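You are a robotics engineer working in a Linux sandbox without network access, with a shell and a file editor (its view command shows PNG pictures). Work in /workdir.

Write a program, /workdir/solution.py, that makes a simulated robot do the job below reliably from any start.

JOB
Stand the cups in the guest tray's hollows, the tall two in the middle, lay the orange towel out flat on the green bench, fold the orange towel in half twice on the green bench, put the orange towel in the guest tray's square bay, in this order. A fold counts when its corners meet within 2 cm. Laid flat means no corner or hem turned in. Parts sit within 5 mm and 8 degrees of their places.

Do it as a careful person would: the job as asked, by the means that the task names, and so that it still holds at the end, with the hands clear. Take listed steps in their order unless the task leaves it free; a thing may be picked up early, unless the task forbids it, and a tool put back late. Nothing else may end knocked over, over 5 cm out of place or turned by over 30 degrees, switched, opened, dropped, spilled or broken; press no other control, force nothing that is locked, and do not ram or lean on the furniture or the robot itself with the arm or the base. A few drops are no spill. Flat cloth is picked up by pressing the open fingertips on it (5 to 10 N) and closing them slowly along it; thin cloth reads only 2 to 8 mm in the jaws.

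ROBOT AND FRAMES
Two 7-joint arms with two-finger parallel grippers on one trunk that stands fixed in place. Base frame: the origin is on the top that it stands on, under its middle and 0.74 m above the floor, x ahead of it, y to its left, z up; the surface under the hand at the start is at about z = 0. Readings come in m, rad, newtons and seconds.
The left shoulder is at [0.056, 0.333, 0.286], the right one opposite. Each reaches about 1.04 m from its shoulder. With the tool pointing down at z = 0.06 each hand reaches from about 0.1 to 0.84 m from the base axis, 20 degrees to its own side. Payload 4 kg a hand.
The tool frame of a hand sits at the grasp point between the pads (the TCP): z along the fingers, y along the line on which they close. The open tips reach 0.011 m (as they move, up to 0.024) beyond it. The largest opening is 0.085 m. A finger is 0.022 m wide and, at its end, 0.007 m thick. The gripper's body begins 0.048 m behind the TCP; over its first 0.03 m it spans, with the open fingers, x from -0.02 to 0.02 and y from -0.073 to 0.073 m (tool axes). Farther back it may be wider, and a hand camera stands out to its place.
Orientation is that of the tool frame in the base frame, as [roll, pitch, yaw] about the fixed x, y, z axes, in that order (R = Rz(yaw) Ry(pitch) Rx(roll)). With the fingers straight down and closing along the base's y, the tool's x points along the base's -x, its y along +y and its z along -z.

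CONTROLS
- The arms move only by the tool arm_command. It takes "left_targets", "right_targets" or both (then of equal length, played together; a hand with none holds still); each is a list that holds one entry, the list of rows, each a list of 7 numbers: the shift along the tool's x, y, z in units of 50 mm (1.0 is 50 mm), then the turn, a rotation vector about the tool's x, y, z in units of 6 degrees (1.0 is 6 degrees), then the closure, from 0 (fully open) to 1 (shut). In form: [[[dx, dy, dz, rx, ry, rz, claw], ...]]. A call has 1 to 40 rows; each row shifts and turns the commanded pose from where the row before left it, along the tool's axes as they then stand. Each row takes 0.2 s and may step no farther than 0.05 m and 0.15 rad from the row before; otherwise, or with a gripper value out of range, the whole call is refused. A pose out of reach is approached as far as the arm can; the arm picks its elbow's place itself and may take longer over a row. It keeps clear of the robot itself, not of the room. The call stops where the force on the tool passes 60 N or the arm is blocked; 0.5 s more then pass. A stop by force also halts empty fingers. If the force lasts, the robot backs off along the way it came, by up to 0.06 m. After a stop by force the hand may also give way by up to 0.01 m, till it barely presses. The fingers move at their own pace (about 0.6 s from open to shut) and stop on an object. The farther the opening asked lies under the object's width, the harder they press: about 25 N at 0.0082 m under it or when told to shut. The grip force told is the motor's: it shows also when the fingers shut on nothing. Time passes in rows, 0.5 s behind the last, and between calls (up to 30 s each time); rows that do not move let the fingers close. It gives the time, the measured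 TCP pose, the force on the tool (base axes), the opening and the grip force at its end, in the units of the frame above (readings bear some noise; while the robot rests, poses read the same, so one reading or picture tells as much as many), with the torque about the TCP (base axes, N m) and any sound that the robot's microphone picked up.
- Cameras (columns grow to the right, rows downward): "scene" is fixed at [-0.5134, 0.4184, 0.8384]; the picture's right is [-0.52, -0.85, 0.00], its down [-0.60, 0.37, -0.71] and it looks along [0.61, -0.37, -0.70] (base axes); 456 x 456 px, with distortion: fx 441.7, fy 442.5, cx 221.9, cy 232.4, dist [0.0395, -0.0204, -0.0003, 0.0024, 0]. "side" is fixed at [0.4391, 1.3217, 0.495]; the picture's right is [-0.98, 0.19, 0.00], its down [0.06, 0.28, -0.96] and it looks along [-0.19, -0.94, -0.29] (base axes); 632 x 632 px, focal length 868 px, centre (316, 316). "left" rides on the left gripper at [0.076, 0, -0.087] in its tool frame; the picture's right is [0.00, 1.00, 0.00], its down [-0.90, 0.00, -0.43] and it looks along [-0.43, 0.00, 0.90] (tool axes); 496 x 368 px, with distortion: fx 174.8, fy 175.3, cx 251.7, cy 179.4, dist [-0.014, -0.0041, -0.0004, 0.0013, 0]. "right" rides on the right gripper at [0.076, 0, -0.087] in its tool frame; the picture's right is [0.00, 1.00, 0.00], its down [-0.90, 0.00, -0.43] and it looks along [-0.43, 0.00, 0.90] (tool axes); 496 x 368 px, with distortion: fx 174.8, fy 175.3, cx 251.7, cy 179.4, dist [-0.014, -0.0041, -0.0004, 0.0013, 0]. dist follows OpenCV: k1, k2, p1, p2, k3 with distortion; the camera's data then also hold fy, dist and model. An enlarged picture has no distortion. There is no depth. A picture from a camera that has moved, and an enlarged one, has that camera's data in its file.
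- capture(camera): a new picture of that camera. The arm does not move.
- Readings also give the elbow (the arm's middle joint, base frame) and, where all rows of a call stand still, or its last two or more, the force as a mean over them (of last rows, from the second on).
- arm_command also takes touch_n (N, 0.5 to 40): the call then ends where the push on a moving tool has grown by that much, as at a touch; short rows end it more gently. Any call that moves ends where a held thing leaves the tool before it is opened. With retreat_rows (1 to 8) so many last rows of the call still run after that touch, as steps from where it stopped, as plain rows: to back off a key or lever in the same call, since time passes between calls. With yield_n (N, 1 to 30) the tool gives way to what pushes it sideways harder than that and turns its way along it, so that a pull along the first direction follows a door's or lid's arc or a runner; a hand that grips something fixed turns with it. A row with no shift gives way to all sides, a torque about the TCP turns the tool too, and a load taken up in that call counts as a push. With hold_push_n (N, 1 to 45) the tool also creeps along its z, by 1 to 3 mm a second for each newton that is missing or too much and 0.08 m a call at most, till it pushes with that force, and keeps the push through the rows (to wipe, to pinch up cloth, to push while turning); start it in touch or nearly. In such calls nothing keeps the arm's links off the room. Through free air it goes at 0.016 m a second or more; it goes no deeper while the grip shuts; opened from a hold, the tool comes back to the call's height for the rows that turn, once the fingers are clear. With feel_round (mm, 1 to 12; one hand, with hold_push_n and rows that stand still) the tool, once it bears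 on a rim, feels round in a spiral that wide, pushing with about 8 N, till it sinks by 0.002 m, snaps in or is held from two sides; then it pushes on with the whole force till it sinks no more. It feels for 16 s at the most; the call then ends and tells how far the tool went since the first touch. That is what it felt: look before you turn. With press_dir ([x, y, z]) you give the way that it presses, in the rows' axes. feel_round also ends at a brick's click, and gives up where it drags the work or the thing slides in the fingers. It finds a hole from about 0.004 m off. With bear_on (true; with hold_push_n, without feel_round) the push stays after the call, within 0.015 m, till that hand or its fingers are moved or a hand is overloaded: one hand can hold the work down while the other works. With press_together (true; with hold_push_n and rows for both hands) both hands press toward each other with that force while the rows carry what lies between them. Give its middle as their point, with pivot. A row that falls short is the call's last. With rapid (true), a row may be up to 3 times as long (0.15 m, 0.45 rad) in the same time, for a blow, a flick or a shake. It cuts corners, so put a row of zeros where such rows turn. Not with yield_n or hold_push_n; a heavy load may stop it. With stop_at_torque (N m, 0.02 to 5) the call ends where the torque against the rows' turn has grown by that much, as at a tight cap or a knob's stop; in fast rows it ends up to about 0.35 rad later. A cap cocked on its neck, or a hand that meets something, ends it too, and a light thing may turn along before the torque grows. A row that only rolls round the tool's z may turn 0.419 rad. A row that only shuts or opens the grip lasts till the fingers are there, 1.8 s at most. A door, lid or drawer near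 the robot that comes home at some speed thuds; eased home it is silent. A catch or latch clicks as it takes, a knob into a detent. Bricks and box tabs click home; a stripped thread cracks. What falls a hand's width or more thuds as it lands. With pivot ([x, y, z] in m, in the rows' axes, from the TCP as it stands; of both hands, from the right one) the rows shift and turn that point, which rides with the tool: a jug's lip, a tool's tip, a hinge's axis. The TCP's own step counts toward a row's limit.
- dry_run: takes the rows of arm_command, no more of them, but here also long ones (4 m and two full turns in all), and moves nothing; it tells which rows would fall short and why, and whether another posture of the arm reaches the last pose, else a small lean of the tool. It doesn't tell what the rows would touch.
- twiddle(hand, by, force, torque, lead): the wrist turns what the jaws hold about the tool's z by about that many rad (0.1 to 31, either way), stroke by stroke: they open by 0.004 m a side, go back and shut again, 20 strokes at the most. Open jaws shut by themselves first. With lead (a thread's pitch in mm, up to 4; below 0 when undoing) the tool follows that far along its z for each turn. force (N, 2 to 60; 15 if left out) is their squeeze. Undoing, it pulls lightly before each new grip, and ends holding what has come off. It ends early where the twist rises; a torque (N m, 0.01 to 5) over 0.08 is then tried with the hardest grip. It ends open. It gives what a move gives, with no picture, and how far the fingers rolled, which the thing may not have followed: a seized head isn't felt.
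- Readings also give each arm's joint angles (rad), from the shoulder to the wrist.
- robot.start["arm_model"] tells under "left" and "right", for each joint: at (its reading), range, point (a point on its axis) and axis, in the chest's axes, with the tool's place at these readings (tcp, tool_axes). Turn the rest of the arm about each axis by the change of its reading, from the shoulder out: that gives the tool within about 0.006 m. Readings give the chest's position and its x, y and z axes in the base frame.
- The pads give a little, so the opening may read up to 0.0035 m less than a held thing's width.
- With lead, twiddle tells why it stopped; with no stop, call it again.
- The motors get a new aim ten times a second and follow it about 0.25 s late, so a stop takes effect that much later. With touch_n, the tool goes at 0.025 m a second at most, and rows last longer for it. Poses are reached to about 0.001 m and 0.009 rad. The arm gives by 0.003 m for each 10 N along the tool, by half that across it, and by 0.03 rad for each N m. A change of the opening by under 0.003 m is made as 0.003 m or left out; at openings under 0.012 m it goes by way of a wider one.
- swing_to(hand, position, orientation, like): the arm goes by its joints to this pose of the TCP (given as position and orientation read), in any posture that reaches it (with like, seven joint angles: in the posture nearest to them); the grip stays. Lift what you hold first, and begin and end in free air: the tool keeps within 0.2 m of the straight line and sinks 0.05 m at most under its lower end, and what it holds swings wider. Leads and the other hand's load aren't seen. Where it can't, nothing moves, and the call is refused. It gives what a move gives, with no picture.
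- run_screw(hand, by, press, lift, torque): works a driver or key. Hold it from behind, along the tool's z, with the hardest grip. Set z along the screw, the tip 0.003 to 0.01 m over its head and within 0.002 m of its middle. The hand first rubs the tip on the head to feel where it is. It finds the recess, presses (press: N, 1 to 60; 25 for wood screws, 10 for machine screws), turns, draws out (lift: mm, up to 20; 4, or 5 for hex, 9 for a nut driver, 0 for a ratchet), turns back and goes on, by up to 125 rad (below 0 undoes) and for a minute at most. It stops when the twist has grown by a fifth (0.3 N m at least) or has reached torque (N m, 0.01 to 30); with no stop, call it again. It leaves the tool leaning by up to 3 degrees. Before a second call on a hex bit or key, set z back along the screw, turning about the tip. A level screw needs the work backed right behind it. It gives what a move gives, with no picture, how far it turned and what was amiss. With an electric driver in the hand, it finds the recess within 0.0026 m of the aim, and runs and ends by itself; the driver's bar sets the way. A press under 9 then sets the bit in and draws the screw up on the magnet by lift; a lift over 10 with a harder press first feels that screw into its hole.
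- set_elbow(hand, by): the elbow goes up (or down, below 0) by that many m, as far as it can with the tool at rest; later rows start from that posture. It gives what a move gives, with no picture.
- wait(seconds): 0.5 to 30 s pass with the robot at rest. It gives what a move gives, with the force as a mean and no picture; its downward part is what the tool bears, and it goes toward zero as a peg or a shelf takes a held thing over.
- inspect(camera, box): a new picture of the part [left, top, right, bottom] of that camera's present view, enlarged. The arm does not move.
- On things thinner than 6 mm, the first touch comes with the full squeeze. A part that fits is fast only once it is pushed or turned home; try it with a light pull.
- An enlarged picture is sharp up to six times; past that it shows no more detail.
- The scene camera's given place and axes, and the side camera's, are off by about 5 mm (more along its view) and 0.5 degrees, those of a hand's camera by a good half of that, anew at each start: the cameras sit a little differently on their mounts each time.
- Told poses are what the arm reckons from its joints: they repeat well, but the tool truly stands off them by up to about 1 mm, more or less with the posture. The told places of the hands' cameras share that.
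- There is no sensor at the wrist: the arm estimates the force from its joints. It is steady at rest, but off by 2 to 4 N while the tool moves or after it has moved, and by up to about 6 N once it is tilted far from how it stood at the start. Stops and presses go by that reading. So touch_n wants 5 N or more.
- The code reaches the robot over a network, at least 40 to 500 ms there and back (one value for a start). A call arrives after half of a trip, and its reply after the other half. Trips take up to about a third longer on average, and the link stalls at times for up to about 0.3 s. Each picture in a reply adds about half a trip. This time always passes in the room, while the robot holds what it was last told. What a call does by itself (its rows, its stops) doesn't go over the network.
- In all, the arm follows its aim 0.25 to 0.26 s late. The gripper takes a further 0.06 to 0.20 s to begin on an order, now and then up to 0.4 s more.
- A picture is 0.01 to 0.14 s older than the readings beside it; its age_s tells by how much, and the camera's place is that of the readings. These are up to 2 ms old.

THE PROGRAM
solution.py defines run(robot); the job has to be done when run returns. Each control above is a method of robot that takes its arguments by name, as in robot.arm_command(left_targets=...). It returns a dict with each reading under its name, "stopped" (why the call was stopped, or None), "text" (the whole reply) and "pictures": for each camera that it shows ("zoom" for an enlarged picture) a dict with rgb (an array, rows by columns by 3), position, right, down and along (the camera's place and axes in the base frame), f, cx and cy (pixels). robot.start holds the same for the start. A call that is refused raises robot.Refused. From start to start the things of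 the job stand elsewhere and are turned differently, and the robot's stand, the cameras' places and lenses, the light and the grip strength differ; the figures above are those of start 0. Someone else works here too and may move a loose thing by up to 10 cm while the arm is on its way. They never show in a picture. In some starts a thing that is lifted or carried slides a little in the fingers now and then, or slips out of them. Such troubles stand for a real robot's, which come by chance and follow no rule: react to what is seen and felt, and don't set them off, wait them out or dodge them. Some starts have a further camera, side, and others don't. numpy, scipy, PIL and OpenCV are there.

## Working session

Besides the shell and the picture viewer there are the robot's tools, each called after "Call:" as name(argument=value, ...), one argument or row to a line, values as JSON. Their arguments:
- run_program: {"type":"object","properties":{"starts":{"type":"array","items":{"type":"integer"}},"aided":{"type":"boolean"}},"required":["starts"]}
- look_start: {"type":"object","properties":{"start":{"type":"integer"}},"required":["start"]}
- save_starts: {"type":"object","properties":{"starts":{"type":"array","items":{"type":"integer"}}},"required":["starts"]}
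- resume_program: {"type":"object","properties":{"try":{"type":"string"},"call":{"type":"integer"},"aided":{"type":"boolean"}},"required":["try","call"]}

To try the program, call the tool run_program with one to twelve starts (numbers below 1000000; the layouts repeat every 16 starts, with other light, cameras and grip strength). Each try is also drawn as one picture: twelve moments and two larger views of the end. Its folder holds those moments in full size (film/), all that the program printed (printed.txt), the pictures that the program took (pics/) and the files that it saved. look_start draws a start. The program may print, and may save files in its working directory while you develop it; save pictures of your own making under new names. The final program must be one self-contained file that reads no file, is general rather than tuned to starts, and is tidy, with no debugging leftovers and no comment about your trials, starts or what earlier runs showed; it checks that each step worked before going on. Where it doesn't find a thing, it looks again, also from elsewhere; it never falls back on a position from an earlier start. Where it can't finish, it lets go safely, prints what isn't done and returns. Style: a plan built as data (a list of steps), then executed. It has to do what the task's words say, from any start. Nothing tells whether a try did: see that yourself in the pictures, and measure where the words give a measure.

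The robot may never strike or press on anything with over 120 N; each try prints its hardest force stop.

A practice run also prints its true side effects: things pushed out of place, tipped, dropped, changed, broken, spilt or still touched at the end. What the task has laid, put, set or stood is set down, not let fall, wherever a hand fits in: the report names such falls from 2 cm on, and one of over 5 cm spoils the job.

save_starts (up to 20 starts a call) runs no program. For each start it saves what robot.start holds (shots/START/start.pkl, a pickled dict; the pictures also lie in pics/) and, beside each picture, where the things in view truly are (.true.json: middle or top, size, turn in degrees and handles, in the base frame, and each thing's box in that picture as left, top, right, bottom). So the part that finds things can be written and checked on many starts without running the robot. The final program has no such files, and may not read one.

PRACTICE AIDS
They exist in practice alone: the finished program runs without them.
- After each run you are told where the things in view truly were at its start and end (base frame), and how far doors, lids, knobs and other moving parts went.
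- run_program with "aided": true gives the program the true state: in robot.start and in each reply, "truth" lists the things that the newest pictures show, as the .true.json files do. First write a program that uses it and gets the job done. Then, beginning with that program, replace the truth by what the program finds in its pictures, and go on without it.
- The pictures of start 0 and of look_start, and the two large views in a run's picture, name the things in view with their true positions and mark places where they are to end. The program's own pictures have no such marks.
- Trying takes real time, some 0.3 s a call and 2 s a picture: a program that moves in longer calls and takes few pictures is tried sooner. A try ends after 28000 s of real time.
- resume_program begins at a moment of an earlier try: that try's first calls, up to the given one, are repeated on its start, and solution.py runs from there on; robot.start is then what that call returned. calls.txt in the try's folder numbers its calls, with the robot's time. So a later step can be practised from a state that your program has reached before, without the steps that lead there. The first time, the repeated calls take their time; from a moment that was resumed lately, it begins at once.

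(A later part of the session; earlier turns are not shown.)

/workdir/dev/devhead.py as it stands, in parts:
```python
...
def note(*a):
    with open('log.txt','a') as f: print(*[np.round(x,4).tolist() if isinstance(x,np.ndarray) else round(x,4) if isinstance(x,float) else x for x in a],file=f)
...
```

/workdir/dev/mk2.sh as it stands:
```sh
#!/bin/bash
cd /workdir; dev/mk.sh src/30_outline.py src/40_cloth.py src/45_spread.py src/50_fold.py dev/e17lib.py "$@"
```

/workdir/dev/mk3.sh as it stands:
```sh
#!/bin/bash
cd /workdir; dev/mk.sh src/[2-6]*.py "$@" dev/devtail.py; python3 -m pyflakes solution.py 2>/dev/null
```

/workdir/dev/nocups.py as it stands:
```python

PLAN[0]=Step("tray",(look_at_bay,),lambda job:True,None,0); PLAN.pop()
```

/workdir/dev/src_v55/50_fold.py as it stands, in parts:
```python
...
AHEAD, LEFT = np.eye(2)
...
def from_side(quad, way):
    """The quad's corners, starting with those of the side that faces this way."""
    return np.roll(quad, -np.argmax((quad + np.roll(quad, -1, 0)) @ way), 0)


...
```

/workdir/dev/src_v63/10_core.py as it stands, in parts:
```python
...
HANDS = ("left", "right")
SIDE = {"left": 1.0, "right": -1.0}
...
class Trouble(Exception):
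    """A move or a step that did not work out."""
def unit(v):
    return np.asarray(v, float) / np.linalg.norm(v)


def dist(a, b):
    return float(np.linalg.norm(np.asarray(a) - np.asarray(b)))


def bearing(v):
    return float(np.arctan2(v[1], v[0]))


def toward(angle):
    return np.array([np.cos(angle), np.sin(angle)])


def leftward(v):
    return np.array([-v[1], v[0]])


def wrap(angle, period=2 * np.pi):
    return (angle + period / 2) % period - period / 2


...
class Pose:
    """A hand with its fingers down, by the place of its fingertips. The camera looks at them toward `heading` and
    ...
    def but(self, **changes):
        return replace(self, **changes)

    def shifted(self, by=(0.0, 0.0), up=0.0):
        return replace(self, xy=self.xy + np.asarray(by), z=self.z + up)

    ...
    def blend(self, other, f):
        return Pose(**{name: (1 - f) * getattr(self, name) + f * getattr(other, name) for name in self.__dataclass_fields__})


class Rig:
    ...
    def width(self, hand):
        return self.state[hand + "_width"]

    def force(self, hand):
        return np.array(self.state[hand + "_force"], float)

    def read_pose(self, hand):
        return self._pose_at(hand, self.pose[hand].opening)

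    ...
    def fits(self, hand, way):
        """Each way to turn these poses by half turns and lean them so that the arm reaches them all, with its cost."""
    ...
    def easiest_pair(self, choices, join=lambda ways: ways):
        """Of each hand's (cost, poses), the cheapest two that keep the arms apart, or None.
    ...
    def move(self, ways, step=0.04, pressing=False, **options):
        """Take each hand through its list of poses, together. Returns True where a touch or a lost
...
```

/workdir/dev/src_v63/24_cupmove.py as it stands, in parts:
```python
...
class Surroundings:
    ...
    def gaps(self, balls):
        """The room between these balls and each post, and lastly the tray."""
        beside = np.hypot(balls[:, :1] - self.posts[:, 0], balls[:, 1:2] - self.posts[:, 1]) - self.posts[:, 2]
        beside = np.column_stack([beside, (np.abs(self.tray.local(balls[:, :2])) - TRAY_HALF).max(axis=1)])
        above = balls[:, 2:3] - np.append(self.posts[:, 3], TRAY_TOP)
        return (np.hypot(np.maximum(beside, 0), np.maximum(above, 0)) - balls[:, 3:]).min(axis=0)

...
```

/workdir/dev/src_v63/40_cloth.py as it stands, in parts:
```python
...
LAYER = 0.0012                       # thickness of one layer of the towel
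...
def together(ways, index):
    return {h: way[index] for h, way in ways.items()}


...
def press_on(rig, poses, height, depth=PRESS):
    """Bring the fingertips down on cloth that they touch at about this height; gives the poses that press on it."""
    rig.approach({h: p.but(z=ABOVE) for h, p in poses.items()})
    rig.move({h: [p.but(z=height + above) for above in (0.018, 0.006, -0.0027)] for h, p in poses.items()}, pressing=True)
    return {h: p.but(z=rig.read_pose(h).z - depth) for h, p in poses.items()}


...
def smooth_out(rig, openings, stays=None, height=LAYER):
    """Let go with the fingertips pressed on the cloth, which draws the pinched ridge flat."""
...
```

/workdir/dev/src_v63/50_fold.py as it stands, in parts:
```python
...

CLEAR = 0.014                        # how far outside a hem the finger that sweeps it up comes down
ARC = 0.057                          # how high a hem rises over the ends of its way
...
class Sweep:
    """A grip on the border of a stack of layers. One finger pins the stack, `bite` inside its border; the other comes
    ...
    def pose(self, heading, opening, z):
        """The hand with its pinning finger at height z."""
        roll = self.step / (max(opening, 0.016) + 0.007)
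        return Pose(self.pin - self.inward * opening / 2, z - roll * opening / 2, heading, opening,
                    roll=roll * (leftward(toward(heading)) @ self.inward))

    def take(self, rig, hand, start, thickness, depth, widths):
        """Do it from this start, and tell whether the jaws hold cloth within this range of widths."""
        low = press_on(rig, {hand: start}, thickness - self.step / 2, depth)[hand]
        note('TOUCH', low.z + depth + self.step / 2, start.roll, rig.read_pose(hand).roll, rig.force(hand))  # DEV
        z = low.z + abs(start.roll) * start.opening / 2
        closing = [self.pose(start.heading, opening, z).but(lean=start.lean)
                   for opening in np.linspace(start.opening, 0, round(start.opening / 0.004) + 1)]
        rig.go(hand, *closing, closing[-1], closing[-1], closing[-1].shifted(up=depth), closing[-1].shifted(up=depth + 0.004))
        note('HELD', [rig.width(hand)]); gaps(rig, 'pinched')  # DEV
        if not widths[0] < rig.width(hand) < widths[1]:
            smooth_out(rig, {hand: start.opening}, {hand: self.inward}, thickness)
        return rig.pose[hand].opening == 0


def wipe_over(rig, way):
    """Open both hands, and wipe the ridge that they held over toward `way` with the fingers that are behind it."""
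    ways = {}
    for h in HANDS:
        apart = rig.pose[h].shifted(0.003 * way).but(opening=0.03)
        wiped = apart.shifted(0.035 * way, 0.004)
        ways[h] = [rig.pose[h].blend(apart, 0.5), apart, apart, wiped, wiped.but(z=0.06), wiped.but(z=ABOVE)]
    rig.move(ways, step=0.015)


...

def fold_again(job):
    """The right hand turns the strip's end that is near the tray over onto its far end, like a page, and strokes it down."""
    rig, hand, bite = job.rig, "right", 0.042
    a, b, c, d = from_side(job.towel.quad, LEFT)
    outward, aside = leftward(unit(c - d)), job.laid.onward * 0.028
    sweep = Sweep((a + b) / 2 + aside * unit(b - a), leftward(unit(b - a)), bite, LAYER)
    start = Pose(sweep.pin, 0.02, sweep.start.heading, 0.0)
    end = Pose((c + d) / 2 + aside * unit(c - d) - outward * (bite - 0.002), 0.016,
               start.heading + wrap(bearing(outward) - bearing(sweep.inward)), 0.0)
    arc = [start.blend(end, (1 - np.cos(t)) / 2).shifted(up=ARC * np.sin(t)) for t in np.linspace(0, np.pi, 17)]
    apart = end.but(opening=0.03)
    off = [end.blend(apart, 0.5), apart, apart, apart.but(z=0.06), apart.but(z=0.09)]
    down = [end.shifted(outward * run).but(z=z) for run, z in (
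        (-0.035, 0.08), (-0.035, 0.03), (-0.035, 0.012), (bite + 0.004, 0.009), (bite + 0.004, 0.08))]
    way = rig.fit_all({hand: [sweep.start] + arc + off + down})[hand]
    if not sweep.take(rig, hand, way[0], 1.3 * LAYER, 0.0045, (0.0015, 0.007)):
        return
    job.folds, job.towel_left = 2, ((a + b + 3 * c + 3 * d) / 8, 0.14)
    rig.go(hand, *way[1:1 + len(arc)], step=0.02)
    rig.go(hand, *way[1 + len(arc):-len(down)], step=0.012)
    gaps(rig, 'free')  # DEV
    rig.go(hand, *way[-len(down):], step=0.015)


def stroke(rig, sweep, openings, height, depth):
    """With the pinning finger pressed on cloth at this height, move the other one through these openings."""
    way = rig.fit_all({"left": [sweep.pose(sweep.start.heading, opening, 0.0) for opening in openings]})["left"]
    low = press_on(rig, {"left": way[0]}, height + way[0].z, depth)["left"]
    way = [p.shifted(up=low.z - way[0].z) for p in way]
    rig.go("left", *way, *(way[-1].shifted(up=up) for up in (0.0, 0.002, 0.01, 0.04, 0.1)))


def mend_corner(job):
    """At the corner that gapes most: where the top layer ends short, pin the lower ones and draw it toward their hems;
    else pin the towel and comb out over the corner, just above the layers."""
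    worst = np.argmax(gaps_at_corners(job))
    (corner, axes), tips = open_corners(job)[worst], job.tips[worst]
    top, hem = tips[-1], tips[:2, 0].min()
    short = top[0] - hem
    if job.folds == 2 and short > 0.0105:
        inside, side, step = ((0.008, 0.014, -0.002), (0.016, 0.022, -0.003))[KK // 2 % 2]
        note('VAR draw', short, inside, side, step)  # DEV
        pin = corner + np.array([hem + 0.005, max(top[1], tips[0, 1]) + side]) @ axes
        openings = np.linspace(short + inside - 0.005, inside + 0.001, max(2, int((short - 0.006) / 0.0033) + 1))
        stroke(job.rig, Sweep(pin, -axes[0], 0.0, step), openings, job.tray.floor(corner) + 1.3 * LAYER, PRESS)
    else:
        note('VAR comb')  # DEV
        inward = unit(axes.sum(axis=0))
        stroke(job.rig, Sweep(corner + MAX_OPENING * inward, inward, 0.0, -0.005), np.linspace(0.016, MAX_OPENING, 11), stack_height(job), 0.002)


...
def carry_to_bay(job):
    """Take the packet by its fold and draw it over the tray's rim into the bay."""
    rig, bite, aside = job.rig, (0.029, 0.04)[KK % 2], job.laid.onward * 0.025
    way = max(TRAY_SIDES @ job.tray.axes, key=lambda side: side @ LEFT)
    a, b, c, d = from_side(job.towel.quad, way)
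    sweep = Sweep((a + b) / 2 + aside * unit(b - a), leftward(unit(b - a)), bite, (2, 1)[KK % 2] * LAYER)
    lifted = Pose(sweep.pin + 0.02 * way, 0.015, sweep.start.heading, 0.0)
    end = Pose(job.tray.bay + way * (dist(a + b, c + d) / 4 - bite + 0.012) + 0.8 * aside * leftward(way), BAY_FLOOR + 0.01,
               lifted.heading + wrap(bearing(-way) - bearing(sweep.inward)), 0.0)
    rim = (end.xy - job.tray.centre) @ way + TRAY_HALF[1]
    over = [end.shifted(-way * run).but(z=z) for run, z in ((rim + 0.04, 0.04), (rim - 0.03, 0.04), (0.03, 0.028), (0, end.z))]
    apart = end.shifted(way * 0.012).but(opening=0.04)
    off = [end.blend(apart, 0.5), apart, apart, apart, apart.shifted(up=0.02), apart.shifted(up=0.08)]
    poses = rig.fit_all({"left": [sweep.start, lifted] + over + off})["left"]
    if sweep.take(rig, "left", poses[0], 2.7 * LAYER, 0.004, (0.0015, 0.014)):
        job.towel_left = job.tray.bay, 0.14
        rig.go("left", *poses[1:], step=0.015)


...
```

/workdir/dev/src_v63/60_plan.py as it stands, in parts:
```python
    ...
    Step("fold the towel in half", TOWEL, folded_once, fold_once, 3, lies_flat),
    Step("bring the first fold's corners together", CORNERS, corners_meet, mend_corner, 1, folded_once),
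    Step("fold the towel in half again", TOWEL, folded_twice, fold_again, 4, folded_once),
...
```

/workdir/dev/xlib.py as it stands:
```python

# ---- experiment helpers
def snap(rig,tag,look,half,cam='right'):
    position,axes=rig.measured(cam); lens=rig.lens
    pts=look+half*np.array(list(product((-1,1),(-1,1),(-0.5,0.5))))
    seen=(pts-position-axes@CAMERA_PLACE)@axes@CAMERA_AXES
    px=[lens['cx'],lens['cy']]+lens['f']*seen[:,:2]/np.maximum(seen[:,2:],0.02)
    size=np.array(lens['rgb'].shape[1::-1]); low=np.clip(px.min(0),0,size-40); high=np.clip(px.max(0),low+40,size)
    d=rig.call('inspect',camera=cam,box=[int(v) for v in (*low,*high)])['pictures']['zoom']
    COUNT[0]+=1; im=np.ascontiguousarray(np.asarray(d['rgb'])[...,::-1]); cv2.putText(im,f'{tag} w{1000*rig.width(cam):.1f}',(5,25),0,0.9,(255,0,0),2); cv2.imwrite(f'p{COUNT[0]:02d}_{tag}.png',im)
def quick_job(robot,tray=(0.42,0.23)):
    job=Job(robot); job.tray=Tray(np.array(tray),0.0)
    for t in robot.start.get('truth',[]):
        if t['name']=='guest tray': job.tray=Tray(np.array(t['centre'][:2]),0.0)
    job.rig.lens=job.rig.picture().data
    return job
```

```bash
cd /workdir; cp -r src dev/src_v67; python3 - <<'E'
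import re
p='src/50_fold.py'; s=open(p).read()
i=s.index('    def take(self, rig'); j=s.index('def wipe_over')
s=s[:i].rstrip()+'''


def sweep_up(rig, sweeps, starts, thickness, depth):
    """Take these grips from these starts, and tell whether all jaws hold cloth; if not, let go again."""
    touch = thickness + max(FINGER_HALF * abs(p.lean) - sweeps[h].step / 2 for h, p in starts.items())
    ways = {}
    for h, low in press_on(rig, starts, touch, depth).items():
        note('TOUCH', low.z + depth - touch, low.roll, rig.read_pose(h).roll, rig.force(h))  # DEV
        closing = [sweeps[h].pose(low.heading, opening, low.z + abs(low.roll) * low.opening / 2).but(lean=low.lean)
                   for opening in np.linspace(low.opening, 0, round(low.opening / 0.004) + 1)]
        ways[h] = closing + [closing[-1].shifted(up=up) for up in (0.0, 0.0, depth, depth + 0.004)]
    rig.move(ways)
    note('HELD', [rig.width(h) for h in starts]); gaps(rig, 'pinched')  # DEV
    if all(0.0015 < rig.width(h) < 0.02 for h in starts):
        return True
    smooth_out(rig, {h: p.opening for h, p in starts.items()}, {h: sweeps[h].inward for h in starts}, thickness)
    return False


'''+s[j:]
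i=s.index('def fold_again'); j=s.index('def stroke(')
s=s[:i]+'''def page_turn(strip, aside, lean):
    """For a hand this far aside from the strip's middle line: its grip on the strip's left end, and its poses to take
    that grip, to lay the end on the other one, to let go and to stroke it down."""
    a, b, c, d = from_side(strip, LEFT)
    outward, bite, over = leftward(unit(c - d)), 0.042, 0.0
    sweep = Sweep((a + b) / 2 + aside * unit(b - a), leftward(unit(b - a)), bite, LAYER)
    start = sweep.start.but(lean=lean * np.sign(aside * unit(b - a) @ toward(sweep.start.heading)))
    first = Pose(sweep.pin, 0.02, start.heading, 0.0, start.lean)
    end = first.but(xy=(c + d) / 2 + aside * unit(c - d) - outward * (bite - over), z=0.016,
                    heading=start.heading + wrap(bearing(outward) - bearing(sweep.inward)))
    arc = [first.blend(end, (1 - np.cos(t)) / 2).shifted(up=ARC * np.sin(t)) for t in np.linspace(0, np.pi, 17)]
    apart = end.but(opening=0.03)
    off = [end.blend(apart, 0.5), apart, apart, apart.but(z=0.06), apart.but(z=0.09)]
    down = [end.shifted(outward * run).but(z=z) for run, z in (
        (-0.035, 0.08), (-0.035, 0.03), (-0.035, 0.012), (bite + 0.004, 0.009), (bite + 0.004, 0.08))]
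    return sweep, [start] + arc + off + down


def fold_again(job):
    """Both hands turn the strip's end that is near the tray over onto its far end, like a page, and stroke it down."""
    rig, strip = job.rig, job.towel.quad
    a, b, c, d = from_side(strip, LEFT)
    options = []
    for side in (1, -1):
        asides = {h: side * SIDE[h] * (dist(a + d, b + c) / 4 - 0.02) for h in HANDS}
        ways = rig.easiest_pair({h: [fit for lean in (0.06, 0.09, 0.12, 0.16, 0.2)
                                     for fit in rig.fits(h, page_turn(strip, asides[h], lean)[1])] for h in HANDS})
        if ways:
            options.append((ways, {h: page_turn(strip, asides[h], 0.0)[0] for h in HANDS}))
    if not options:
        raise Trouble("the hands do not get to the strip's end")
    ways, sweeps = min(options, key=lambda option: max(abs(p.lean) for way in option[0].values() for p in way))
    note('VAR leans', *[round(float(w[0].lean), 2) for w in ways.values()])  # DEV
    if sweep_up(rig, sweeps, together(ways, 0), 1.3 * LAYER, 0.0045):
        job.folds, job.towel_left = 2, ((a + b + 3 * c + 3 * d) / 8, 0.14)
        for part, step in ((slice(1, 18), 0.02), (slice(18, 23), 0.012), (slice(23, None), 0.015)):
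            rig.move(together(ways, part), step=step)
            gaps(rig, {1: 'end', 18: 'free', 23: 'stroked'}[part.start])  # DEV


'''+s[j:]
s=s.replace('''if sweep.take(rig, "left", poses[0], 2.7 * LAYER, 0.004, (0.0015, 0.014)):''','''if sweep_up(rig, {"left": sweep}, {"left": poses[0]}, 2.7 * LAYER, 0.004):''')
s=s.replace('''CLEAR = 0.014 ''','''FINGER_HALF = 0.011                  # half the width of a fingertip
CLEAR = 0.014 ''')
s=s.replace('''        inside, side, step = ((0.008, 0.014, -0.002), (0.016, 0.022, -0.003))[KK // 2 % 2]
''','''        inside, side, step = 0.016, 0.022, -0.003
''')
open(p,'w').write(s)
p='src/60_plan.py'; s=open(p).read()
s=s.replace('CORNERS, corners_meet, mend_corner, 1, folded_once)','CORNERS, corners_meet, mend_corner, 0, folded_once)')
open(p,'w').write(s)
E
cat dev/fk10.py; cat dev/fk11.py; cat dev/fk9.py
```

```text
import sys,os,glob; sys.path[:0]=['/workdir','/workdir/dev']; os.chdir('/workdir/tmp')
import solution as S,fake,numpy as np
S.see_tips=lambda *a:np.array([[0,0,0.001],[0.02*np.random.rand()+0.005,0,0.01]])
S.shot=lambda *a:None
for k,on in ((10,-1),(0,1),(9,-1),(9,1),(6,1),(6,-1),(11,-1),(1,1),(3,-1)):
    open('log.txt','w').close(); S.KK=k
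    V=lambda t:sorted(glob.glob(f'/workdir/runs/041_start{k}/v*_{t}.pkl'))
    tray={9:(0.37,0.38),6:(0.37,0.23),11:(0.42,0.28)}.get(k,(0.42,0.23))
    F=fake.Fake(k,[]); job=S.quick_job(F,tray)
    def see(tag,folds,spot):
        F.views=V(tag)[:1]*30; job.folds=folds; job.towel_left=spot,0.18; job.laid=S.Laid(job.work,on,False); S.look_at_towel(job)
    see('fold1',1,job.work); F.views=V('fold2')[:1]*30; t=F.t; S.fold_again(job)
    L=open('log.txt').read().split('\n')
    print(k,on,[l for l in L if 'TROUB' in l or 'HELD' in l],F.t-t)
import sys,os,glob; sys.path[:0]=['/workdir','/workdir/dev']; os.chdir('/workdir/tmp')
import solution as S,fake,numpy as np
S.see_tips=lambda *a:np.array([[0,0,0.001],[0.02*np.random.rand()+0.005,0,0.01]])
S.shot=lambda *a:None
for k,on in ((10,-1),(0,1),(9,-1),(9,1),(6,1),(6,-1),(11,-1),(1,1),(3,-1)):
    open('log.txt','w').close(); S.KK=k
    V=lambda t:sorted(glob.glob(f'/workdir/runs/041_start{k}/v*_{t}.pkl'))
    tray={9:(0.37,0.38),6:(0.37,0.23),11:(0.42,0.28)}.get(k,(0.42,0.23))
    F=fake.Fake(k,[]); job=S.quick_job(F,tray)
    def see(tag,folds,spot):
        F.views=V(tag)[:1]*30; job.folds=folds; job.towel_left=spot,0.18; job.laid=S.Laid(job.work,on,False); S.look_at_towel(job)
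    see('fold1',1,job.work); F.views=V('fold2')[:1]*30; t=F.t; S.page2(job,dry=True)
    L=open('log.txt').read().split('\n')
    print(k,on,[l for l in L if 'TROUB' in l or 'HELD' in l],F.t-t)
import sys,os,glob; sys.path[:0]=['/workdir','/workdir/dev']; os.chdir('/workdir/tmp')
import solution as S,fake,numpy as np
S.see_tips=lambda *a:np.array([[0,0,0.001],[0.02*np.random.rand()+0.005,0,0.01]])
for k,on in ((10,-1),(0,1),(9,-1),(9,1),(6,1),(6,-1),(11,-1),(1,1),(3,-1)):
    open('log.txt','w').close(); S.KK=k
    V=lambda t:sorted(glob.glob(f'/workdir/runs/041_start{k}/v*_{t}.pkl'))
    tray={9:(0.37,0.38),6:(0.37,0.23),11:(0.42,0.28)}.get(k,(0.42,0.23))
    F=fake.Fake(k,[]); job=S.quick_job(F,tray)
    def see(tag,folds,spot):
        F.views=V(tag)[:1]*30; job.folds=folds; job.towel_left=spot,0.18; job.laid=S.Laid(job.work,on,False); S.look_at_towel(job)
    see('fold1',1,job.work); S.look_at_corners(job); S.mend_corner(job); S.fold_again(job); job.folds=1; S.flatten(job)
    see('fold2',2,job.work-[0,0.07]); S.look_at_corners(job); S.mend_corner(job); S.carry_to_bay(job); S.flatten(job)
    see('bay',2,job.tray.bay); S.look_at_corners(job); S.mend_in_bay(job); S.mend_corner(job); S.slide_to_middle(job); S.flatten(job)
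    L=open('log.txt').read().split('\n')
    print(k,on,[l.split()[2] for l in L if l.startswith('TIPS')],[ (l.count(''),) and [x for x in L[i+2].split('|')[1:3] if 'w0.031' in x or 'w0.004' in x][0][:28] for i,l in enumerate(L) if l.startswith('HANGOUT') and 0],[l for l in L if 'TROUB' in l],F.t)
```

```bash
cd /workdir; sed -i "s/S.look_at_corners(job); S.mend_corner(job); S.fold_again(job)/S.look_at_corners(job); S.fold_again(job)/" dev/fk9.py; dev/mk3.sh dev/xlib.py; time python3 dev/fk10.py; python3 dev/fk9.py; dev/mk3.sh dev/nocups.py
```

```text
10 -1 ['HELD [0.004, 0.004]'] 25.900000000000002
0 1 ['HELD [0.004, 0.004]'] 25.900000000000006
9 -1 ['HELD [0.004, 0.004]'] 26.100000000000005
9 1 ['HELD [0.004, 0.004]'] 26.100000000000005
6 1 ['HELD [0.004, 0.004]'] 25.900000000000002
6 -1 ['HELD [0.004, 0.004]'] 25.900000000000002
11 -1 ['HELD [0.004, 0.004]'] 26.100000000000005
1 1 ['HELD [0.004, 0.004]'] 25.900000000000002
3 -1 ['HELD [0.004, 0.004]'] 25.9
10 -1 ['4', '4', '4', '4'] [] [] 204.6000000000001
0 1 ['4', '2', '4', '4'] [] [] 219.00000000000006
9 -1 ['4', '4', '4', '4'] [] [] 215.30000000000007
9 1 ['4', '4', '4', '4'] [] [] 223.70000000000013
6 1 ['4', '2', '4', '4'] [] [] 215.1000000000001
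6 -1 ['4', '4', '4', '4'] [] [] 208.70000000000016
11 -1 ['4', '4', '4', '4'] [] [] 209.00000000000017
1 1 ['4', '2', '4', '4'] [] [] 214.4000000000001
3 -1 ['4', '4', '4', '4'] [] [] 214.30000000000015
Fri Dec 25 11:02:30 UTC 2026
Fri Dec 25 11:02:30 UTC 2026
real	0m3.005s
user	0m2.946s
sys	0m0.161s
```

Call:
run_program(
  starts=[28,29,30,31,32,92,93,94,95,97,98,99],
  aided=true,
)

```text
start 28: the program ran to its end; ended at 627 s after 207 calls; force stops 0; side effects: none; picture: runs/068_start28/film.png
truly, at the start (base frame, m): low tasting cup middle [0.135, 0.227, 0.014], turned -33.0 degrees; tall aroma cup middle [0.118, 0.045, 0.025], turned -142.0 degrees; tall aroma cup middle [0.281, 0.07, 0.025], turned -12.0 degrees; low tasting cup middle [0.179, 0.119, 0.014], turned -94.0 degrees; orange towel middle [0.443, -0.153, 0.02], its own corners [[0.441, -0.059, 0.002], [0.41, -0.131, 0.001], [0.374, -0.215, 0.001], [0.563, -0.137, 0.011]], 23% lying open; green bench top [0.345, -0.195, 0.0], turned -90.0 degrees; guest tray's square bay top [0.452, 0.23, 0.006], turned -90.0 degrees; guest tray middle [0.42, 0.23, 0.009], turned -90.0 degrees; red tape gun middle [0.253, 0.552, 0.029], turned 5.0 degrees
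truly, at the end (base frame, m): low tasting cup middle [0.135, 0.227, 0.014], turned -33.0 degrees; tall aroma cup middle [0.118, 0.045, 0.025], turned -142.0 degrees; tall aroma cup middle [0.293, 0.092, 0.025], turned -25.0 degrees; low tasting cup middle [0.179, 0.119, 0.014], turned -94.0 degrees; orange towel middle [0.387, -0.078, 0.003], its own corners [[0.513, 0.062, 0.004], [0.253, 0.056, 0.003], [0.253, -0.217, 0.001], [0.502, -0.203, 0.009]], 95% lying open; green bench top [0.345, -0.195, 0.0], turned -90.0 degrees; guest tray's square bay top [0.454, 0.235, 0.006], turned -92.0 degrees; folded teal t-shirt middle [0.33, -0.61, 0.031], turned -89.0 degrees; folded teal t-shirt middle [0.34, -0.606, 0.01], turned -91.0 degrees; teal t-shirt middle [0.629, -0.624, 0.032], its own corners (two of the hem, then the upper outer ends) [[0.611, -0.685, 0.007], [0.606, -0.625, 0.006], [0.609, -0.542, 0.006], [0.662, -0.693, 0.006]], the middle of its top edge [0.649, -0.57, 0.011], 22% lying open; bamboo basket middle [0.62, -0.63, 0.03], turned -90.0 degrees
truly, parts that move: brown carton right top flap turns from 90 (shut) to 0 (open) degrees: -0 at the start, -0 to -0 on the way, -0 at the end; brown carton back top flap turns from 90 (shut) to 0 (open) degrees: 0 at the start, 0 to 0 on the way, 0 at the end; brown carton right wall turns from 90 (shut) to 0 (open) degrees: 2 at the start, 2 to 2 on the way, 2 at the end; brown carton back wall turns from 90 (shut) to 0 (open) degrees: 178 at the start, 178 to 178 on the way, 178 at the end; brown carton right bottom flap turns from 90 (shut) to 0 (open) degrees: -0 at the start, -0 to -0 on the way, -0 at the end; brown carton back bottom flap turns from 90 (shut) to 0 (open) degrees: 0 at the start, 0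 to 0 on the way, 0 at the end
not done: lay the towel flat; fold the towel in half; bring the first fold's corners together; fold the towel in half again; bring the second fold's corners together; put the towel in the tray's bay; bring its corners together in the bay; slide the towel to the middle of the bay

start 29: the program ran to its end; ended at 359 s after 153 calls; force stops 0; side effects: none; picture: runs/068_start29/film.png
truly, at the start (base frame, m): low tasting cup middle [0.24, 0.276, 0.014], turned 13.0 degrees; tall aroma cup middle [0.108, 0.136, 0.025], turned 127.0 degrees; tall aroma cup middle [0.174, 0.03, 0.025], turned 34.0 degrees; low tasting cup middle [0.16, 0.224, 0.014], turned 24.0 degrees; orange towel middle [0.418, -0.179, 0.018], its own corners [[0.454, -0.099, 0.002], [0.402, -0.154, 0.001], [0.318, -0.194, 0.003], [0.532, -0.206, 0.01]], 22% lying open; green bench top [0.345, -0.195, 0.0], turned -90.0 degrees; guest tray's square bay top [0.452, 0.23, 0.006], turned -90.0 degrees; guest tray middle [0.42, 0.23, 0.009], turned -90.0 degrees; red tape gun middle [0.254, 0.552, 0.029], turned 5.0 degrees
truly, at the end (base frame, m): low tasting cup middle [0.24, 0.276, 0.014], turned 13.0 degrees; tall aroma cup middle [0.108, 0.136, 0.025], turned 127.0 degrees; tall aroma cup middle [0.174, 0.03, 0.025], turned 34.0 degrees; low tasting cup middle [0.16, 0.224, 0.014], turned 24.0 degrees; orange towel middle [0.453, 0.23, 0.01], its own corners [[0.522, 0.176, 0.013], [0.52, 0.168, 0.007], [0.522, 0.169, 0.008], [0.517, 0.16, 0.021]], 26% lying open; green bench top [0.345, -0.195, 0.0], turned -90.0 degrees; guest tray's square bay top [0.452, 0.23, 0.006], turned -90.0 degrees; guest tray middle [0.42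, 0.23, 0.009], turned -90.0 degrees; folded teal t-shirt middle [0.33, -0.61, 0.031], turned -89.0 degrees; folded teal t-shirt middle [0.34, -0.606, 0.01], turned -91.0 degrees; teal t-shirt middle [0.629, -0.624, 0.032], its own corners (two of the hem, then the upper outer ends) [[0.611, -0.685, 0.007], [0.605, -0.625, 0.006], [0.609, -0.542, 0.006], [0.662, -0.693, 0.006]], the middle of its top edge [0.649, -0.57, 0.011], 22% lying open; bamboo basket middle [0.62, -0.63, 0.03], turned -90.0 degrees
done

start 30: the program ran to its end; ended at 333 s after 146 calls; force stops 0; side effects: none; picture: runs/068_start30/film.png
truly, at the start (base frame, m): low tasting cup middle [0.164, 0.329, 0.014], turned 55.0 degrees; tall aroma cup middle [0.222, 0.184, 0.025], turned 141.0 degrees; tall aroma cup middle [0.168, 0.004, 0.025], turned -2.0 degrees; low tasting cup middle [0.08, 0.18, 0.014], turned -170.0 degrees; orange towel middle [0.441, -0.166, 0.018], its own corners [[0.443, -0.073, 0.003], [0.412, -0.14, 0.001], [0.367, -0.224, 0.004], [0.56, -0.156, 0.016]], 24% lying open; green bench top [0.345, -0.195, 0.0], turned -90.0 degrees; guest tray's square bay top [0.452, 0.23, 0.006], turned -90.0 degrees; guest tray middle [0.42, 0.23, 0.009], turned -90.0 degrees
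truly, at the end (base frame, m): low tasting cup middle [0.164, 0.329, 0.014], turned 55.0 degrees; tall aroma cup middle [0.222, 0.184, 0.025], turned 141.0 degrees; tall aroma cup middle [0.168, 0.004, 0.025], turned -2.0 degrees; low tasting cup middle [0.08, 0.18, 0.014], turned -170.0 degrees; orange towel middle [0.453, 0.231, 0.011], its own corners [[0.52, 0.173, 0.017], [0.52, 0.172, 0.007], [0.522, 0.172, 0.008], [0.516, 0.161, 0.007]], 26% lying open; green bench top [0.345, -0.195, 0.0], turned -90.0 degrees; guest tray's square bay top [0.452, 0.23, 0.006], turned -90.0 degrees; folded teal t-shirt middle [0.33, -0.61, 0.031], turned -89.0 degrees; folded teal t-shirt middle [0.34, -0.606, 0.01], turned -91.0 degrees; guest tray middle [0.42, 0.23, 0.009], turned -90.0 degrees; teal t-shirt middle [0.629, -0.624, 0.032], its own corners (two of the hem, then the upper outer ends) [[0.611, -0.685, 0.007], [0.605, -0.625, 0.006], [0.609, -0.542, 0.006], [0.662, -0.693, 0.006]], the middle of its top edge [0.649, -0.57, 0.011], 22% lying open; bamboo basket middle [0.62, -0.63, 0.03], turned -90.0 degrees
done

start 31: the program ran to its end; ended at 432 s after 198 calls; force stops 0; side effects: none; picture: runs/068_start31/film.png
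truly, at the start (base frame, m): low tasting cup middle [0.245, 0.298, 0.014], turned 175.0 degrees; tall aroma cup middle [0.085, 0.063, 0.025], turned -29.0 degrees; tall aroma cup middle [0.151, 0.118, 0.025], turned -134.0 degrees; low tasting cup middle [0.176, 0.314, 0.014], turned 89.0 degrees; orange towel middle [0.384, -0.254, 0.018], its own corners [[0.402, -0.168, 0.003], [0.361, -0.23, 0.001], [0.295, -0.314, 0.004], [0.503, -0.265, 0.013]], 23% lying open; green bench top [0.345, -0.195, 0.0], turned -90.0 degrees; guest tray's square bay top [0.452, 0.23, 0.006], turned -90.0 degrees; guest tray middle [0.42, 0.23, 0.009], turned -90.0 degrees; red tape gun middle [0.253, 0.552, 0.029], turned 5.0 degrees; leaflet middle [0.603, 0.775, 0.133], turned -90.0 degrees
truly, at the end (base frame, m): low tasting cup middle [0.245, 0.298, 0.014], turned 175.0 degrees; tall aroma cup middle [0.085, 0.063, 0.025], turned -29.0 degrees; tall aroma cup middle [0.151, 0.118, 0.025], turned -134.0 degrees; low tasting cup middle [0.176, 0.314, 0.014], turned 89.0 degrees; orange towel middle [0.454, 0.233, 0.011], its own corners [[0.516, 0.177, 0.018], [0.524, 0.173, 0.007], [0.526, 0.174, 0.01], [0.51, 0.161, 0.02]], 26% lying open; green bench top [0.345, -0.195, 0.0], turned -90.0 degrees; guest tray's square bay top [0.452, 0.23, 0.006], turned -90.0 degrees; folded teal t-shirt middle [0.33, -0.61, 0.031], turned -89.0 degrees; folded teal t-shirt middle [0.34, -0.606, 0.01], turned -91.0 degrees; guest tray middle [0.42, 0.23, 0.009], turned -90.0 degrees; teal t-shirt middle [0.629, -0.624, 0.032], its own corners (two of the hem, then the upper outer ends) [[0.611, -0.685, 0.007], [0.606, -0.625, 0.006], [0.609, -0.542, 0.006], [0.662, -0.693, 0.006]],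 the middle of its top edge [0.649, -0.57, 0.011], 22% lying open; bamboo basket middle [0.62, -0.63, 0.03], turned -90.0 degrees
done

start 32: the program ran to its end; ended at 484 s after 202 calls; force stops 0; side effects: none; picture: runs/068_start32/film.png
truly, at the start (base frame, m): low tasting cup middle [0.213, 0.237, 0.014], turned -147.0 degrees; tall aroma cup middle [0.025, 0.18, 0.025], turned -79.0 degrees; tall aroma cup middle [0.1, 0.132, 0.025], turned 3.0 degrees; low tasting cup middle [0.183, 0.085, 0.014], turned -44.0 degrees; orange towel middle [0.408, -0.195, 0.019], its own corners [[0.423, -0.109, 0.002], [0.378, -0.175, 0.001], [0.329, -0.248, 0.001], [0.531, -0.184, 0.01]], 24% lying open; green bench top [0.345, -0.195, 0.0], turned -90.0 degrees; guest tray's square bay top [0.452, 0.23, 0.006], turned -90.0 degrees; guest tray middle [0.42, 0.23, 0.009], turned -90.0 degrees; red tape gun middle [0.253, 0.552, 0.029], turned 5.0 degrees
truly, at the end (base frame, m): low tasting cup middle [0.213, 0.237, 0.014], turned -147.0 degrees; tall aroma cup middle [0.025, 0.18, 0.025], turned -79.0 degrees; tall aroma cup middle [0.1, 0.132, 0.025], turned 3.0 degrees; low tasting cup middle [0.183, 0.085, 0.014], turned -44.0 degrees; orange towel middle [0.452, 0.233, 0.011], its own corners [[0.512, 0.165, 0.023], [0.522, 0.181, 0.007], [0.526, 0.184, 0.014], [0.512, 0.156, 0.007]], 27% lying open; green bench top [0.345, -0.195, 0.0], turned -90.0 degrees; guest tray's square bay top [0.452, 0.23, 0.006], turned -90.0 degrees; guest tray middle [0.42, 0.23, 0.009], turned -90.0 degrees; folded teal t-shirt middle [0.33, -0.61, 0.031], turned -89.0 degrees; folded teal t-shirt middle [0.34, -0.606, 0.01], turned -91.0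 degrees; teal t-shirt middle [0.629, -0.624, 0.032], its own corners (two of the hem, then the upper outer ends) [[0.611, -0.685, 0.007], [0.606, -0.625, 0.006], [0.609, -0.542, 0.006], [0.662, -0.693, 0.006]], the middle of its top edge [0.649, -0.57, 0.011], 22% lying open; bamboo basket middle [0.62, -0.63, 0.03], turned -90.0 degrees
done

start 92: the program ran to its end; ended at 550 s after 235 calls; force stops 0; side effects: none; picture: runs/068_start92/film.png
truly, at the start (base frame, m): low tasting cup middle [0.135, 0.227, 0.014], turned -33.0 degrees; tall aroma cup middle [0.118, 0.045, 0.025], turned -142.0 degrees; tall aroma cup middle [0.281, 0.069, 0.025], turned -12.0 degrees; low tasting cup middle [0.179, 0.119, 0.014], turned -95.0 degrees; orange towel middle [0.443, -0.153, 0.02], its own corners [[0.441, -0.059, 0.002], [0.41, -0.131, 0.001], [0.374, -0.216, 0.001], [0.563, -0.137, 0.011]], 23% lying open; green bench top [0.345, -0.195, 0.0], turned -90.0 degrees; guest tray's square bay top [0.452, 0.23, 0.006], turned -90.0 degrees; guest tray middle [0.42, 0.23, 0.009], turned -90.0 degrees; red tape gun middle [0.254, 0.552, 0.029], turned 5.0 degrees
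truly, at the end (base frame, m): low tasting cup middle [0.135, 0.227, 0.014], turned -33.0 degrees; tall aroma cup middle [0.118, 0.045, 0.025], turned -142.0 degrees; tall aroma cup middle [0.277, 0.095, 0.025], turned -24.0 degrees; low tasting cup middle [0.179, 0.119, 0.014], turned -95.0 degrees; orange towel middle [0.45, 0.233, 0.011], its own corners [[0.381, 0.176, 0.009], [0.383, 0.179, 0.007], [0.385, 0.166, 0.018], [0.385, 0.162, 0.007]], 26% lying open; green bench top [0.345, -0.195, 0.0], turned -90.0 degrees; guest tray's square bay top [0.453, 0.231, 0.006], turned -90.0 degrees; folded teal t-shirt middle [0.33, -0.61, 0.031], turned -89.0 degrees; folded teal t-shirt middle [0.34, -0.606, 0.01], turned -91.0 degrees; guest tray middle [0.421, 0.231, 0.009], turned -90.0 degrees; teal t-shirt middle [0.629, -0.624, 0.032], its own corners (two of the hem, then the upper outer ends) [[0.611, -0.685, 0.007], [0.605, -0.625, 0.006], [0.609, -0.542, 0.006], [0.662, -0.693, 0.006]], the middle of its top edge [0.649, -0.57, 0.011], 22% lying open; bamboo basket middle [0.62, -0.63, 0.03], turned -90.0 degrees
done

start 93: the program ran to its end; ended at 312 s after 115 calls; force stops 0; side effects: none; picture: runs/068_start93/film.png
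truly, at the start (base frame, m): low tasting cup middle [0.239, 0.276, 0.014], turned 13.0 degrees; tall aroma cup middle [0.108, 0.136, 0.025], turned 127.0 degrees; tall aroma cup middle [0.174, 0.031, 0.025], turned 34.0 degrees; low tasting cup middle [0.16, 0.225, 0.014], turned 24.0 degrees; orange towel middle [0.418, -0.179, 0.018], its own corners [[0.454, -0.099, 0.002], [0.402, -0.154, 0.001], [0.318, -0.194, 0.003], [0.532, -0.206, 0.01]], 22% lying open; green bench top [0.345, -0.195, 0.0], turned -90.0 degrees; guest tray's square bay top [0.452, 0.23, 0.006], turned -90.0 degrees; guest tray middle [0.42, 0.23, 0.009], turned -90.0 degrees; red tape gun middle [0.253, 0.552, 0.029], turned 5.0 degrees
truly, at the end (base frame, m): low tasting cup middle [0.239, 0.276, 0.014], turned 13.0 degrees; tall aroma cup middle [0.108, 0.136, 0.025], turned 127.0 degrees; tall aroma cup middle [0.174, 0.031, 0.025], turned 34.0 degrees; low tasting cup middle [0.16, 0.225, 0.014], turned 24.0 degrees; orange towel middle [0.452, 0.229, 0.011], its own corners [[0.52, 0.177, 0.018], [0.517, 0.165, 0.007], [0.521, 0.164, 0.008], [0.516, 0.165, 0.01]], 25% lying open; green bench top [0.345, -0.195, 0.0], turned -90.0 degrees; guest tray's square bay top [0.452, 0.23, 0.006], turned -90.0 degrees; folded teal t-shirt middle [0.33, -0.61, 0.031], turned -89.0 degrees; folded teal t-shirt middle [0.34, -0.606, 0.01], turned -91.0 degrees; guest tray middle [0.42, 0.23, 0.009], turned -90.0 degrees; teal t-shirt middle [0.629, -0.624, 0.032], its own corners (two of the hem, then the upper outer ends) [[0.611, -0.685, 0.007], [0.606, -0.625, 0.006], [0.609, -0.542, 0.006], [0.662, -0.693, 0.006]], the middle of its top edge [0.649, -0.57, 0.011], 22% lying open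; bamboo basket middle [0.62, -0.63, 0.03], turned -90.0 degrees
done

start 94: the program ran to its end; ended at 259 s after 114 calls; force stops 0; side effects: none; picture: runs/068_start94/film.png
truly, at the start (base frame, m): low tasting cup middle [0.164, 0.329, 0.014], turned 55.0 degrees; tall aroma cup middle [0.222, 0.184, 0.025], turned 141.0 degrees; tall aroma cup middle [0.168, 0.004, 0.025], turned -2.0 degrees; low tasting cup middle [0.08, 0.18, 0.014], turned -170.0 degrees; orange towel middle [0.441, -0.166, 0.018], its own corners [[0.443, -0.073, 0.003], [0.412, -0.14, 0.001], [0.367, -0.224, 0.004], [0.56, -0.156, 0.016]], 24% lying open; green bench top [0.345, -0.195, 0.0], turned -90.0 degrees; guest tray's square bay top [0.452, 0.23, 0.006], turned -90.0 degrees; guest tray middle [0.42, 0.23, 0.009], turned -90.0 degrees; red tape gun middle [0.254, 0.552, 0.029], turned 5.0 degrees
truly, at the end (base frame, m): low tasting cup middle [0.164, 0.329, 0.014], turned 55.0 degrees; tall aroma cup middle [0.222, 0.184, 0.025], turned 141.0 degrees; tall aroma cup middle [0.168, 0.004, 0.025], turned -2.0 degrees; low tasting cup middle [0.08, 0.18, 0.014], turned -170.0 degrees; orange towel middle [0.454, 0.232, 0.011], its own corners [[0.521, 0.174, 0.016], [0.518, 0.174, 0.007], [0.522, 0.177, 0.008], [0.52, 0.164, 0.022]], 26% lying open; green bench top [0.345, -0.195, 0.0], turned -90.0 degrees; guest tray's square bay top [0.452, 0.23, 0.006], turned -90.0 degrees; folded teal t-shirt middle [0.33, -0.61, 0.031], turned -89.0 degrees; folded teal t-shirt middle [0.34, -0.606, 0.01], turned -91.0 degrees; guest tray middle [0.42, 0.23, 0.009], turned -90.0 degrees; teal t-shirt middle [0.629, -0.624, 0.032], its own corners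 (two of the hem, then the upper outer ends) [[0.611, -0.685, 0.007], [0.605, -0.625, 0.006], [0.609, -0.542, 0.006], [0.662, -0.693, 0.006]], the middle of its top edge [0.649, -0.57, 0.011], 22% lying open; bamboo basket middle [0.62, -0.63, 0.03], turned -90.0 degrees
done

start 95: the program ran to its end; ended at 480 s after 191 calls; force stops 0; side effects: none; picture: runs/068_start95/film.png
truly, at the start (base frame, m): low tasting cup middle [0.245, 0.298, 0.014], turned 175.0 degrees; tall aroma cup middle [0.085, 0.063, 0.025], turned -29.0 degrees; tall aroma cup middle [0.151, 0.118, 0.025], turned -134.0 degrees; low tasting cup middle [0.176, 0.314, 0.014], turned 89.0 degrees; orange towel middle [0.384, -0.254, 0.018], its own corners [[0.402, -0.168, 0.003], [0.361, -0.23, 0.001], [0.295, -0.314, 0.004], [0.503, -0.265, 0.013]], 23% lying open; green bench top [0.345, -0.195, 0.0], turned -90.0 degrees; guest tray's square bay top [0.452, 0.23, 0.006], turned -90.0 degrees; guest tray middle [0.42, 0.23, 0.009], turned -90.0 degrees; red tape gun middle [0.253, 0.552, 0.029], turned 5.0 degrees; leaflet middle [0.603, 0.775, 0.133], turned -90.0 degrees
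truly, at the end (base frame, m): low tasting cup middle [0.245, 0.298, 0.014], turned 175.0 degrees; tall aroma cup middle [0.085, 0.063, 0.025], turned -29.0 degrees; tall aroma cup middle [0.151, 0.118, 0.025], turned -134.0 degrees; low tasting cup middle [0.176, 0.314, 0.014], turned 89.0 degrees; orange towel middle [0.453, 0.231, 0.011], its own corners [[0.519, 0.179, 0.022], [0.52, 0.164, 0.007], [0.523, 0.168, 0.01], [0.516, 0.172, 0.026]], 26% lying open; green bench top [0.345, -0.195, 0.0], turned -90.0 degrees; guest tray's square bay top [0.452, 0.23, 0.006], turned -90.0 degrees; guest tray middle [0.42, 0.23, 0.009], turned -90.0 degrees; folded teal t-shirt middle [0.33, -0.61, 0.031], turned -89.0 degrees; folded teal t-shirt middle [0.34, -0.606, 0.01], turned -91.0 degrees; teal t-shirt middle [0.629, -0.624, 0.032], its own corners (two of the hem, then the upper outer ends) [[0.611, -0.685, 0.007], [0.606, -0.625, 0.006], [0.609, -0.542, 0.006], [0.662, -0.693, 0.006]], the middle of its top edge [0.649, -0.57, 0.011], 22% lying open; bamboo basket middle [0.62, -0.63, 0.03], turned -90.0 degrees
done

start 97: the program ran to its end; ended at 334 s after 139 calls; force stops 0; side effects: none; picture: runs/068_start97/film.png
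truly, at the start (base frame, m): low tasting cup middle [0.133, 0.248, 0.014], turned -149.0 degrees; tall aroma cup middle [0.181, -0.034, 0.025], turned 55.0 degrees; tall aroma cup middle [0.242, 0.065, 0.025], turned -85.0 degrees; low tasting cup middle [0.092, 0.129, 0.014], turned 173.0 degrees; orange towel middle [0.336, -0.192, 0.019], its own corners [[0.345, -0.106, 0.002], [0.309, -0.172, 0.001], [0.254, -0.239, 0.002], [0.456, -0.179, 0.016]], 23% lying open; green bench top [0.345, -0.195, 0.0], turned -90.0 degrees; guest tray's square bay top [0.452, 0.23, 0.006], turned -90.0 degrees; guest tray middle [0.42, 0.23, 0.009], turned -90.0 degrees; red tape gun middle [0.253, 0.552, 0.029], turned 5.0 degrees
truly, at the end (base frame, m): low tasting cup middle [0.133, 0.248, 0.014], turned -149.0 degrees; tall aroma cup middle [0.181, -0.034, 0.025], turned 55.0 degrees; tall aroma cup middle [0.242, 0.065, 0.025], turned -88.0 degrees; low tasting cup middle [0.092, 0.129, 0.014], turned 173.0 degrees; orange towel middle [0.452, 0.231, 0.011], its own corners [[0.512, 0.174, 0.019], [0.52, 0.167, 0.007], [0.522, 0.168, 0.008], [0.513, 0.165, 0.014]], 26% lying open; green bench top [0.345, -0.195, 0.0], turned -90.0 degrees; guest tray's square bay top [0.452, 0.23, 0.006], turned -90.0 degrees; guest tray middle [0.42, 0.23, 0.009], turned -90.0 degrees; folded teal t-shirt middle [0.33, -0.61, 0.031], turned -89.0 degrees; folded teal t-shirt middle [0.34, -0.606, 0.01], turned -91.0 degrees; teal t-shirt middle [0.629, -0.624, 0.032], its own corners (two of the hem, then the upper outer ends) [[0.611, -0.685, 0.007], [0.606, -0.625, 0.006], [0.609, -0.542, 0.006], [0.662, -0.693, 0.006]], the middle of its top edge [0.649, -0.57, 0.011], 22%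 lying open; bamboo basket middle [0.62, -0.63, 0.03], turned -90.0 degrees
done

start 98: the program ran to its end; ended at 286 s after 124 calls; force stops 0; side effects: none; picture: runs/068_start98/film.png
truly, at the start (base frame, m): low tasting cup middle [0.198, 0.125, 0.014], turned -149.0 degrees; tall aroma cup middle [0.091, 0.174, 0.025], turned 32.0 degrees; tall aroma cup middle [0.287, 0.072, 0.025], turned 93.0 degrees; low tasting cup middle [0.203, 0.282, 0.014], turned 76.0 degrees; orange towel middle [0.385, -0.156, 0.018], its own corners [[0.338, -0.055, 0.001], [0.353, -0.145, 0.001], [0.358, -0.294, 0.002], [0.469, -0.095, 0.021]], 23% lying open; green bench top [0.345, -0.195, 0.0], turned -90.0 degrees; guest tray's square bay top [0.452, 0.23, 0.006], turned -90.0 degrees; guest tray middle [0.42, 0.23, 0.009], turned -90.0 degrees; red tape gun middle [0.253, 0.552, 0.029], turned 5.0 degrees
truly, at the end (base frame, m): low tasting cup middle [0.198, 0.125, 0.014], turned -149.0 degrees; tall aroma cup middle [0.091, 0.174, 0.025], turned 32.0 degrees; tall aroma cup middle [0.287, 0.075, 0.025], turned 91.0 degrees; low tasting cup middle [0.203, 0.282, 0.014], turned 76.0 degrees; orange towel middle [0.452, 0.23, 0.011], its own corners [[0.517, 0.18, 0.023], [0.519, 0.168, 0.007], [0.522, 0.162, 0.008], [0.514, 0.16, 0.014]], 26% lying open; green bench top [0.345, -0.195, 0.0], turned -90.0 degrees; guest tray's square bay top [0.452, 0.23, 0.006], turned -90.0 degrees; guest tray middle [0.42, 0.23, 0.009], turned -90.0 degrees; folded teal t-shirt middle [0.33, -0.61, 0.031], turned -89.0 degrees; folded teal t-shirt middle [0.34, -0.606, 0.01], turned -91.0 degrees; teal t-shirt middle [0.629, -0.624, 0.032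], its own corners (two of the hem, then the upper outer ends) [[0.611, -0.685, 0.007], [0.606, -0.625, 0.006], [0.609, -0.542, 0.006], [0.662, -0.693, 0.006]], the middle of its top edge [0.649, -0.57, 0.011], 22% lying open; bamboo basket middle [0.62, -0.63, 0.03], turned -90.0 degrees
done

start 99: the program ran to its end; ended at 430 s after 200 calls; force stops 0; side effects: none; picture: runs/068_start99/film.png
truly, at the start (base frame, m): low tasting cup middle [0.157, 0.306, 0.014], turned 104.0 degrees; tall aroma cup middle [0.23, 0.165, 0.025], turned 24.0 degrees; tall aroma cup middle [0.235, 0.059, 0.025], turned -28.0 degrees; low tasting cup middle [0.072, 0.091, 0.014], turned -93.0 degrees; orange towel middle [0.428, -0.257, 0.017], its own corners [[0.43, -0.169, 0.003], [0.401, -0.239, 0.001], [0.343, -0.33, 0.004], [0.536, -0.221, 0.013]], 25% lying open; green bench top [0.345, -0.195, 0.0], turned -90.0 degrees; guest tray's square bay top [0.452, 0.23, 0.006], turned -90.0 degrees; guest tray middle [0.42, 0.23, 0.009], turned -90.0 degrees; red tape gun middle [0.254, 0.552, 0.029], turned 5.0 degrees
truly, at the end (base frame, m): low tasting cup middle [0.157, 0.306, 0.014], turned 104.0 degrees; tall aroma cup middle [0.23, 0.165, 0.025], turned 24.0 degrees; tall aroma cup middle [0.235, 0.06, 0.025], turned -25.0 degrees; low tasting cup middle [0.072, 0.091, 0.014], turned -93.0 degrees; orange towel middle [0.454, 0.235, 0.011], its own corners [[0.52, 0.168, 0.01], [0.52, 0.184, 0.007], [0.524, 0.187, 0.009], [0.518, 0.161, 0.013]], 28% lying open; green bench top [0.345, -0.195, 0.0], turned -90.0 degrees; guest tray's square bay top [0.452, 0.23, 0.006], turned -90.0 degrees; folded teal t-shirt middle [0.33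, -0.61, 0.031], turned -89.0 degrees; folded teal t-shirt middle [0.34, -0.606, 0.01], turned -91.0 degrees; guest tray middle [0.42, 0.23, 0.009], turned -90.0 degrees; teal t-shirt middle [0.629, -0.624, 0.032], its own corners (two of the hem, then the upper outer ends) [[0.611, -0.685, 0.007], [0.605, -0.625, 0.006], [0.609, -0.542, 0.006], [0.662, -0.693, 0.006]], the middle of its top edge [0.649, -0.57, 0.011], 22% lying open; bamboo basket middle [0.62, -0.63, 0.03], turned -90.0 degrees
done
```

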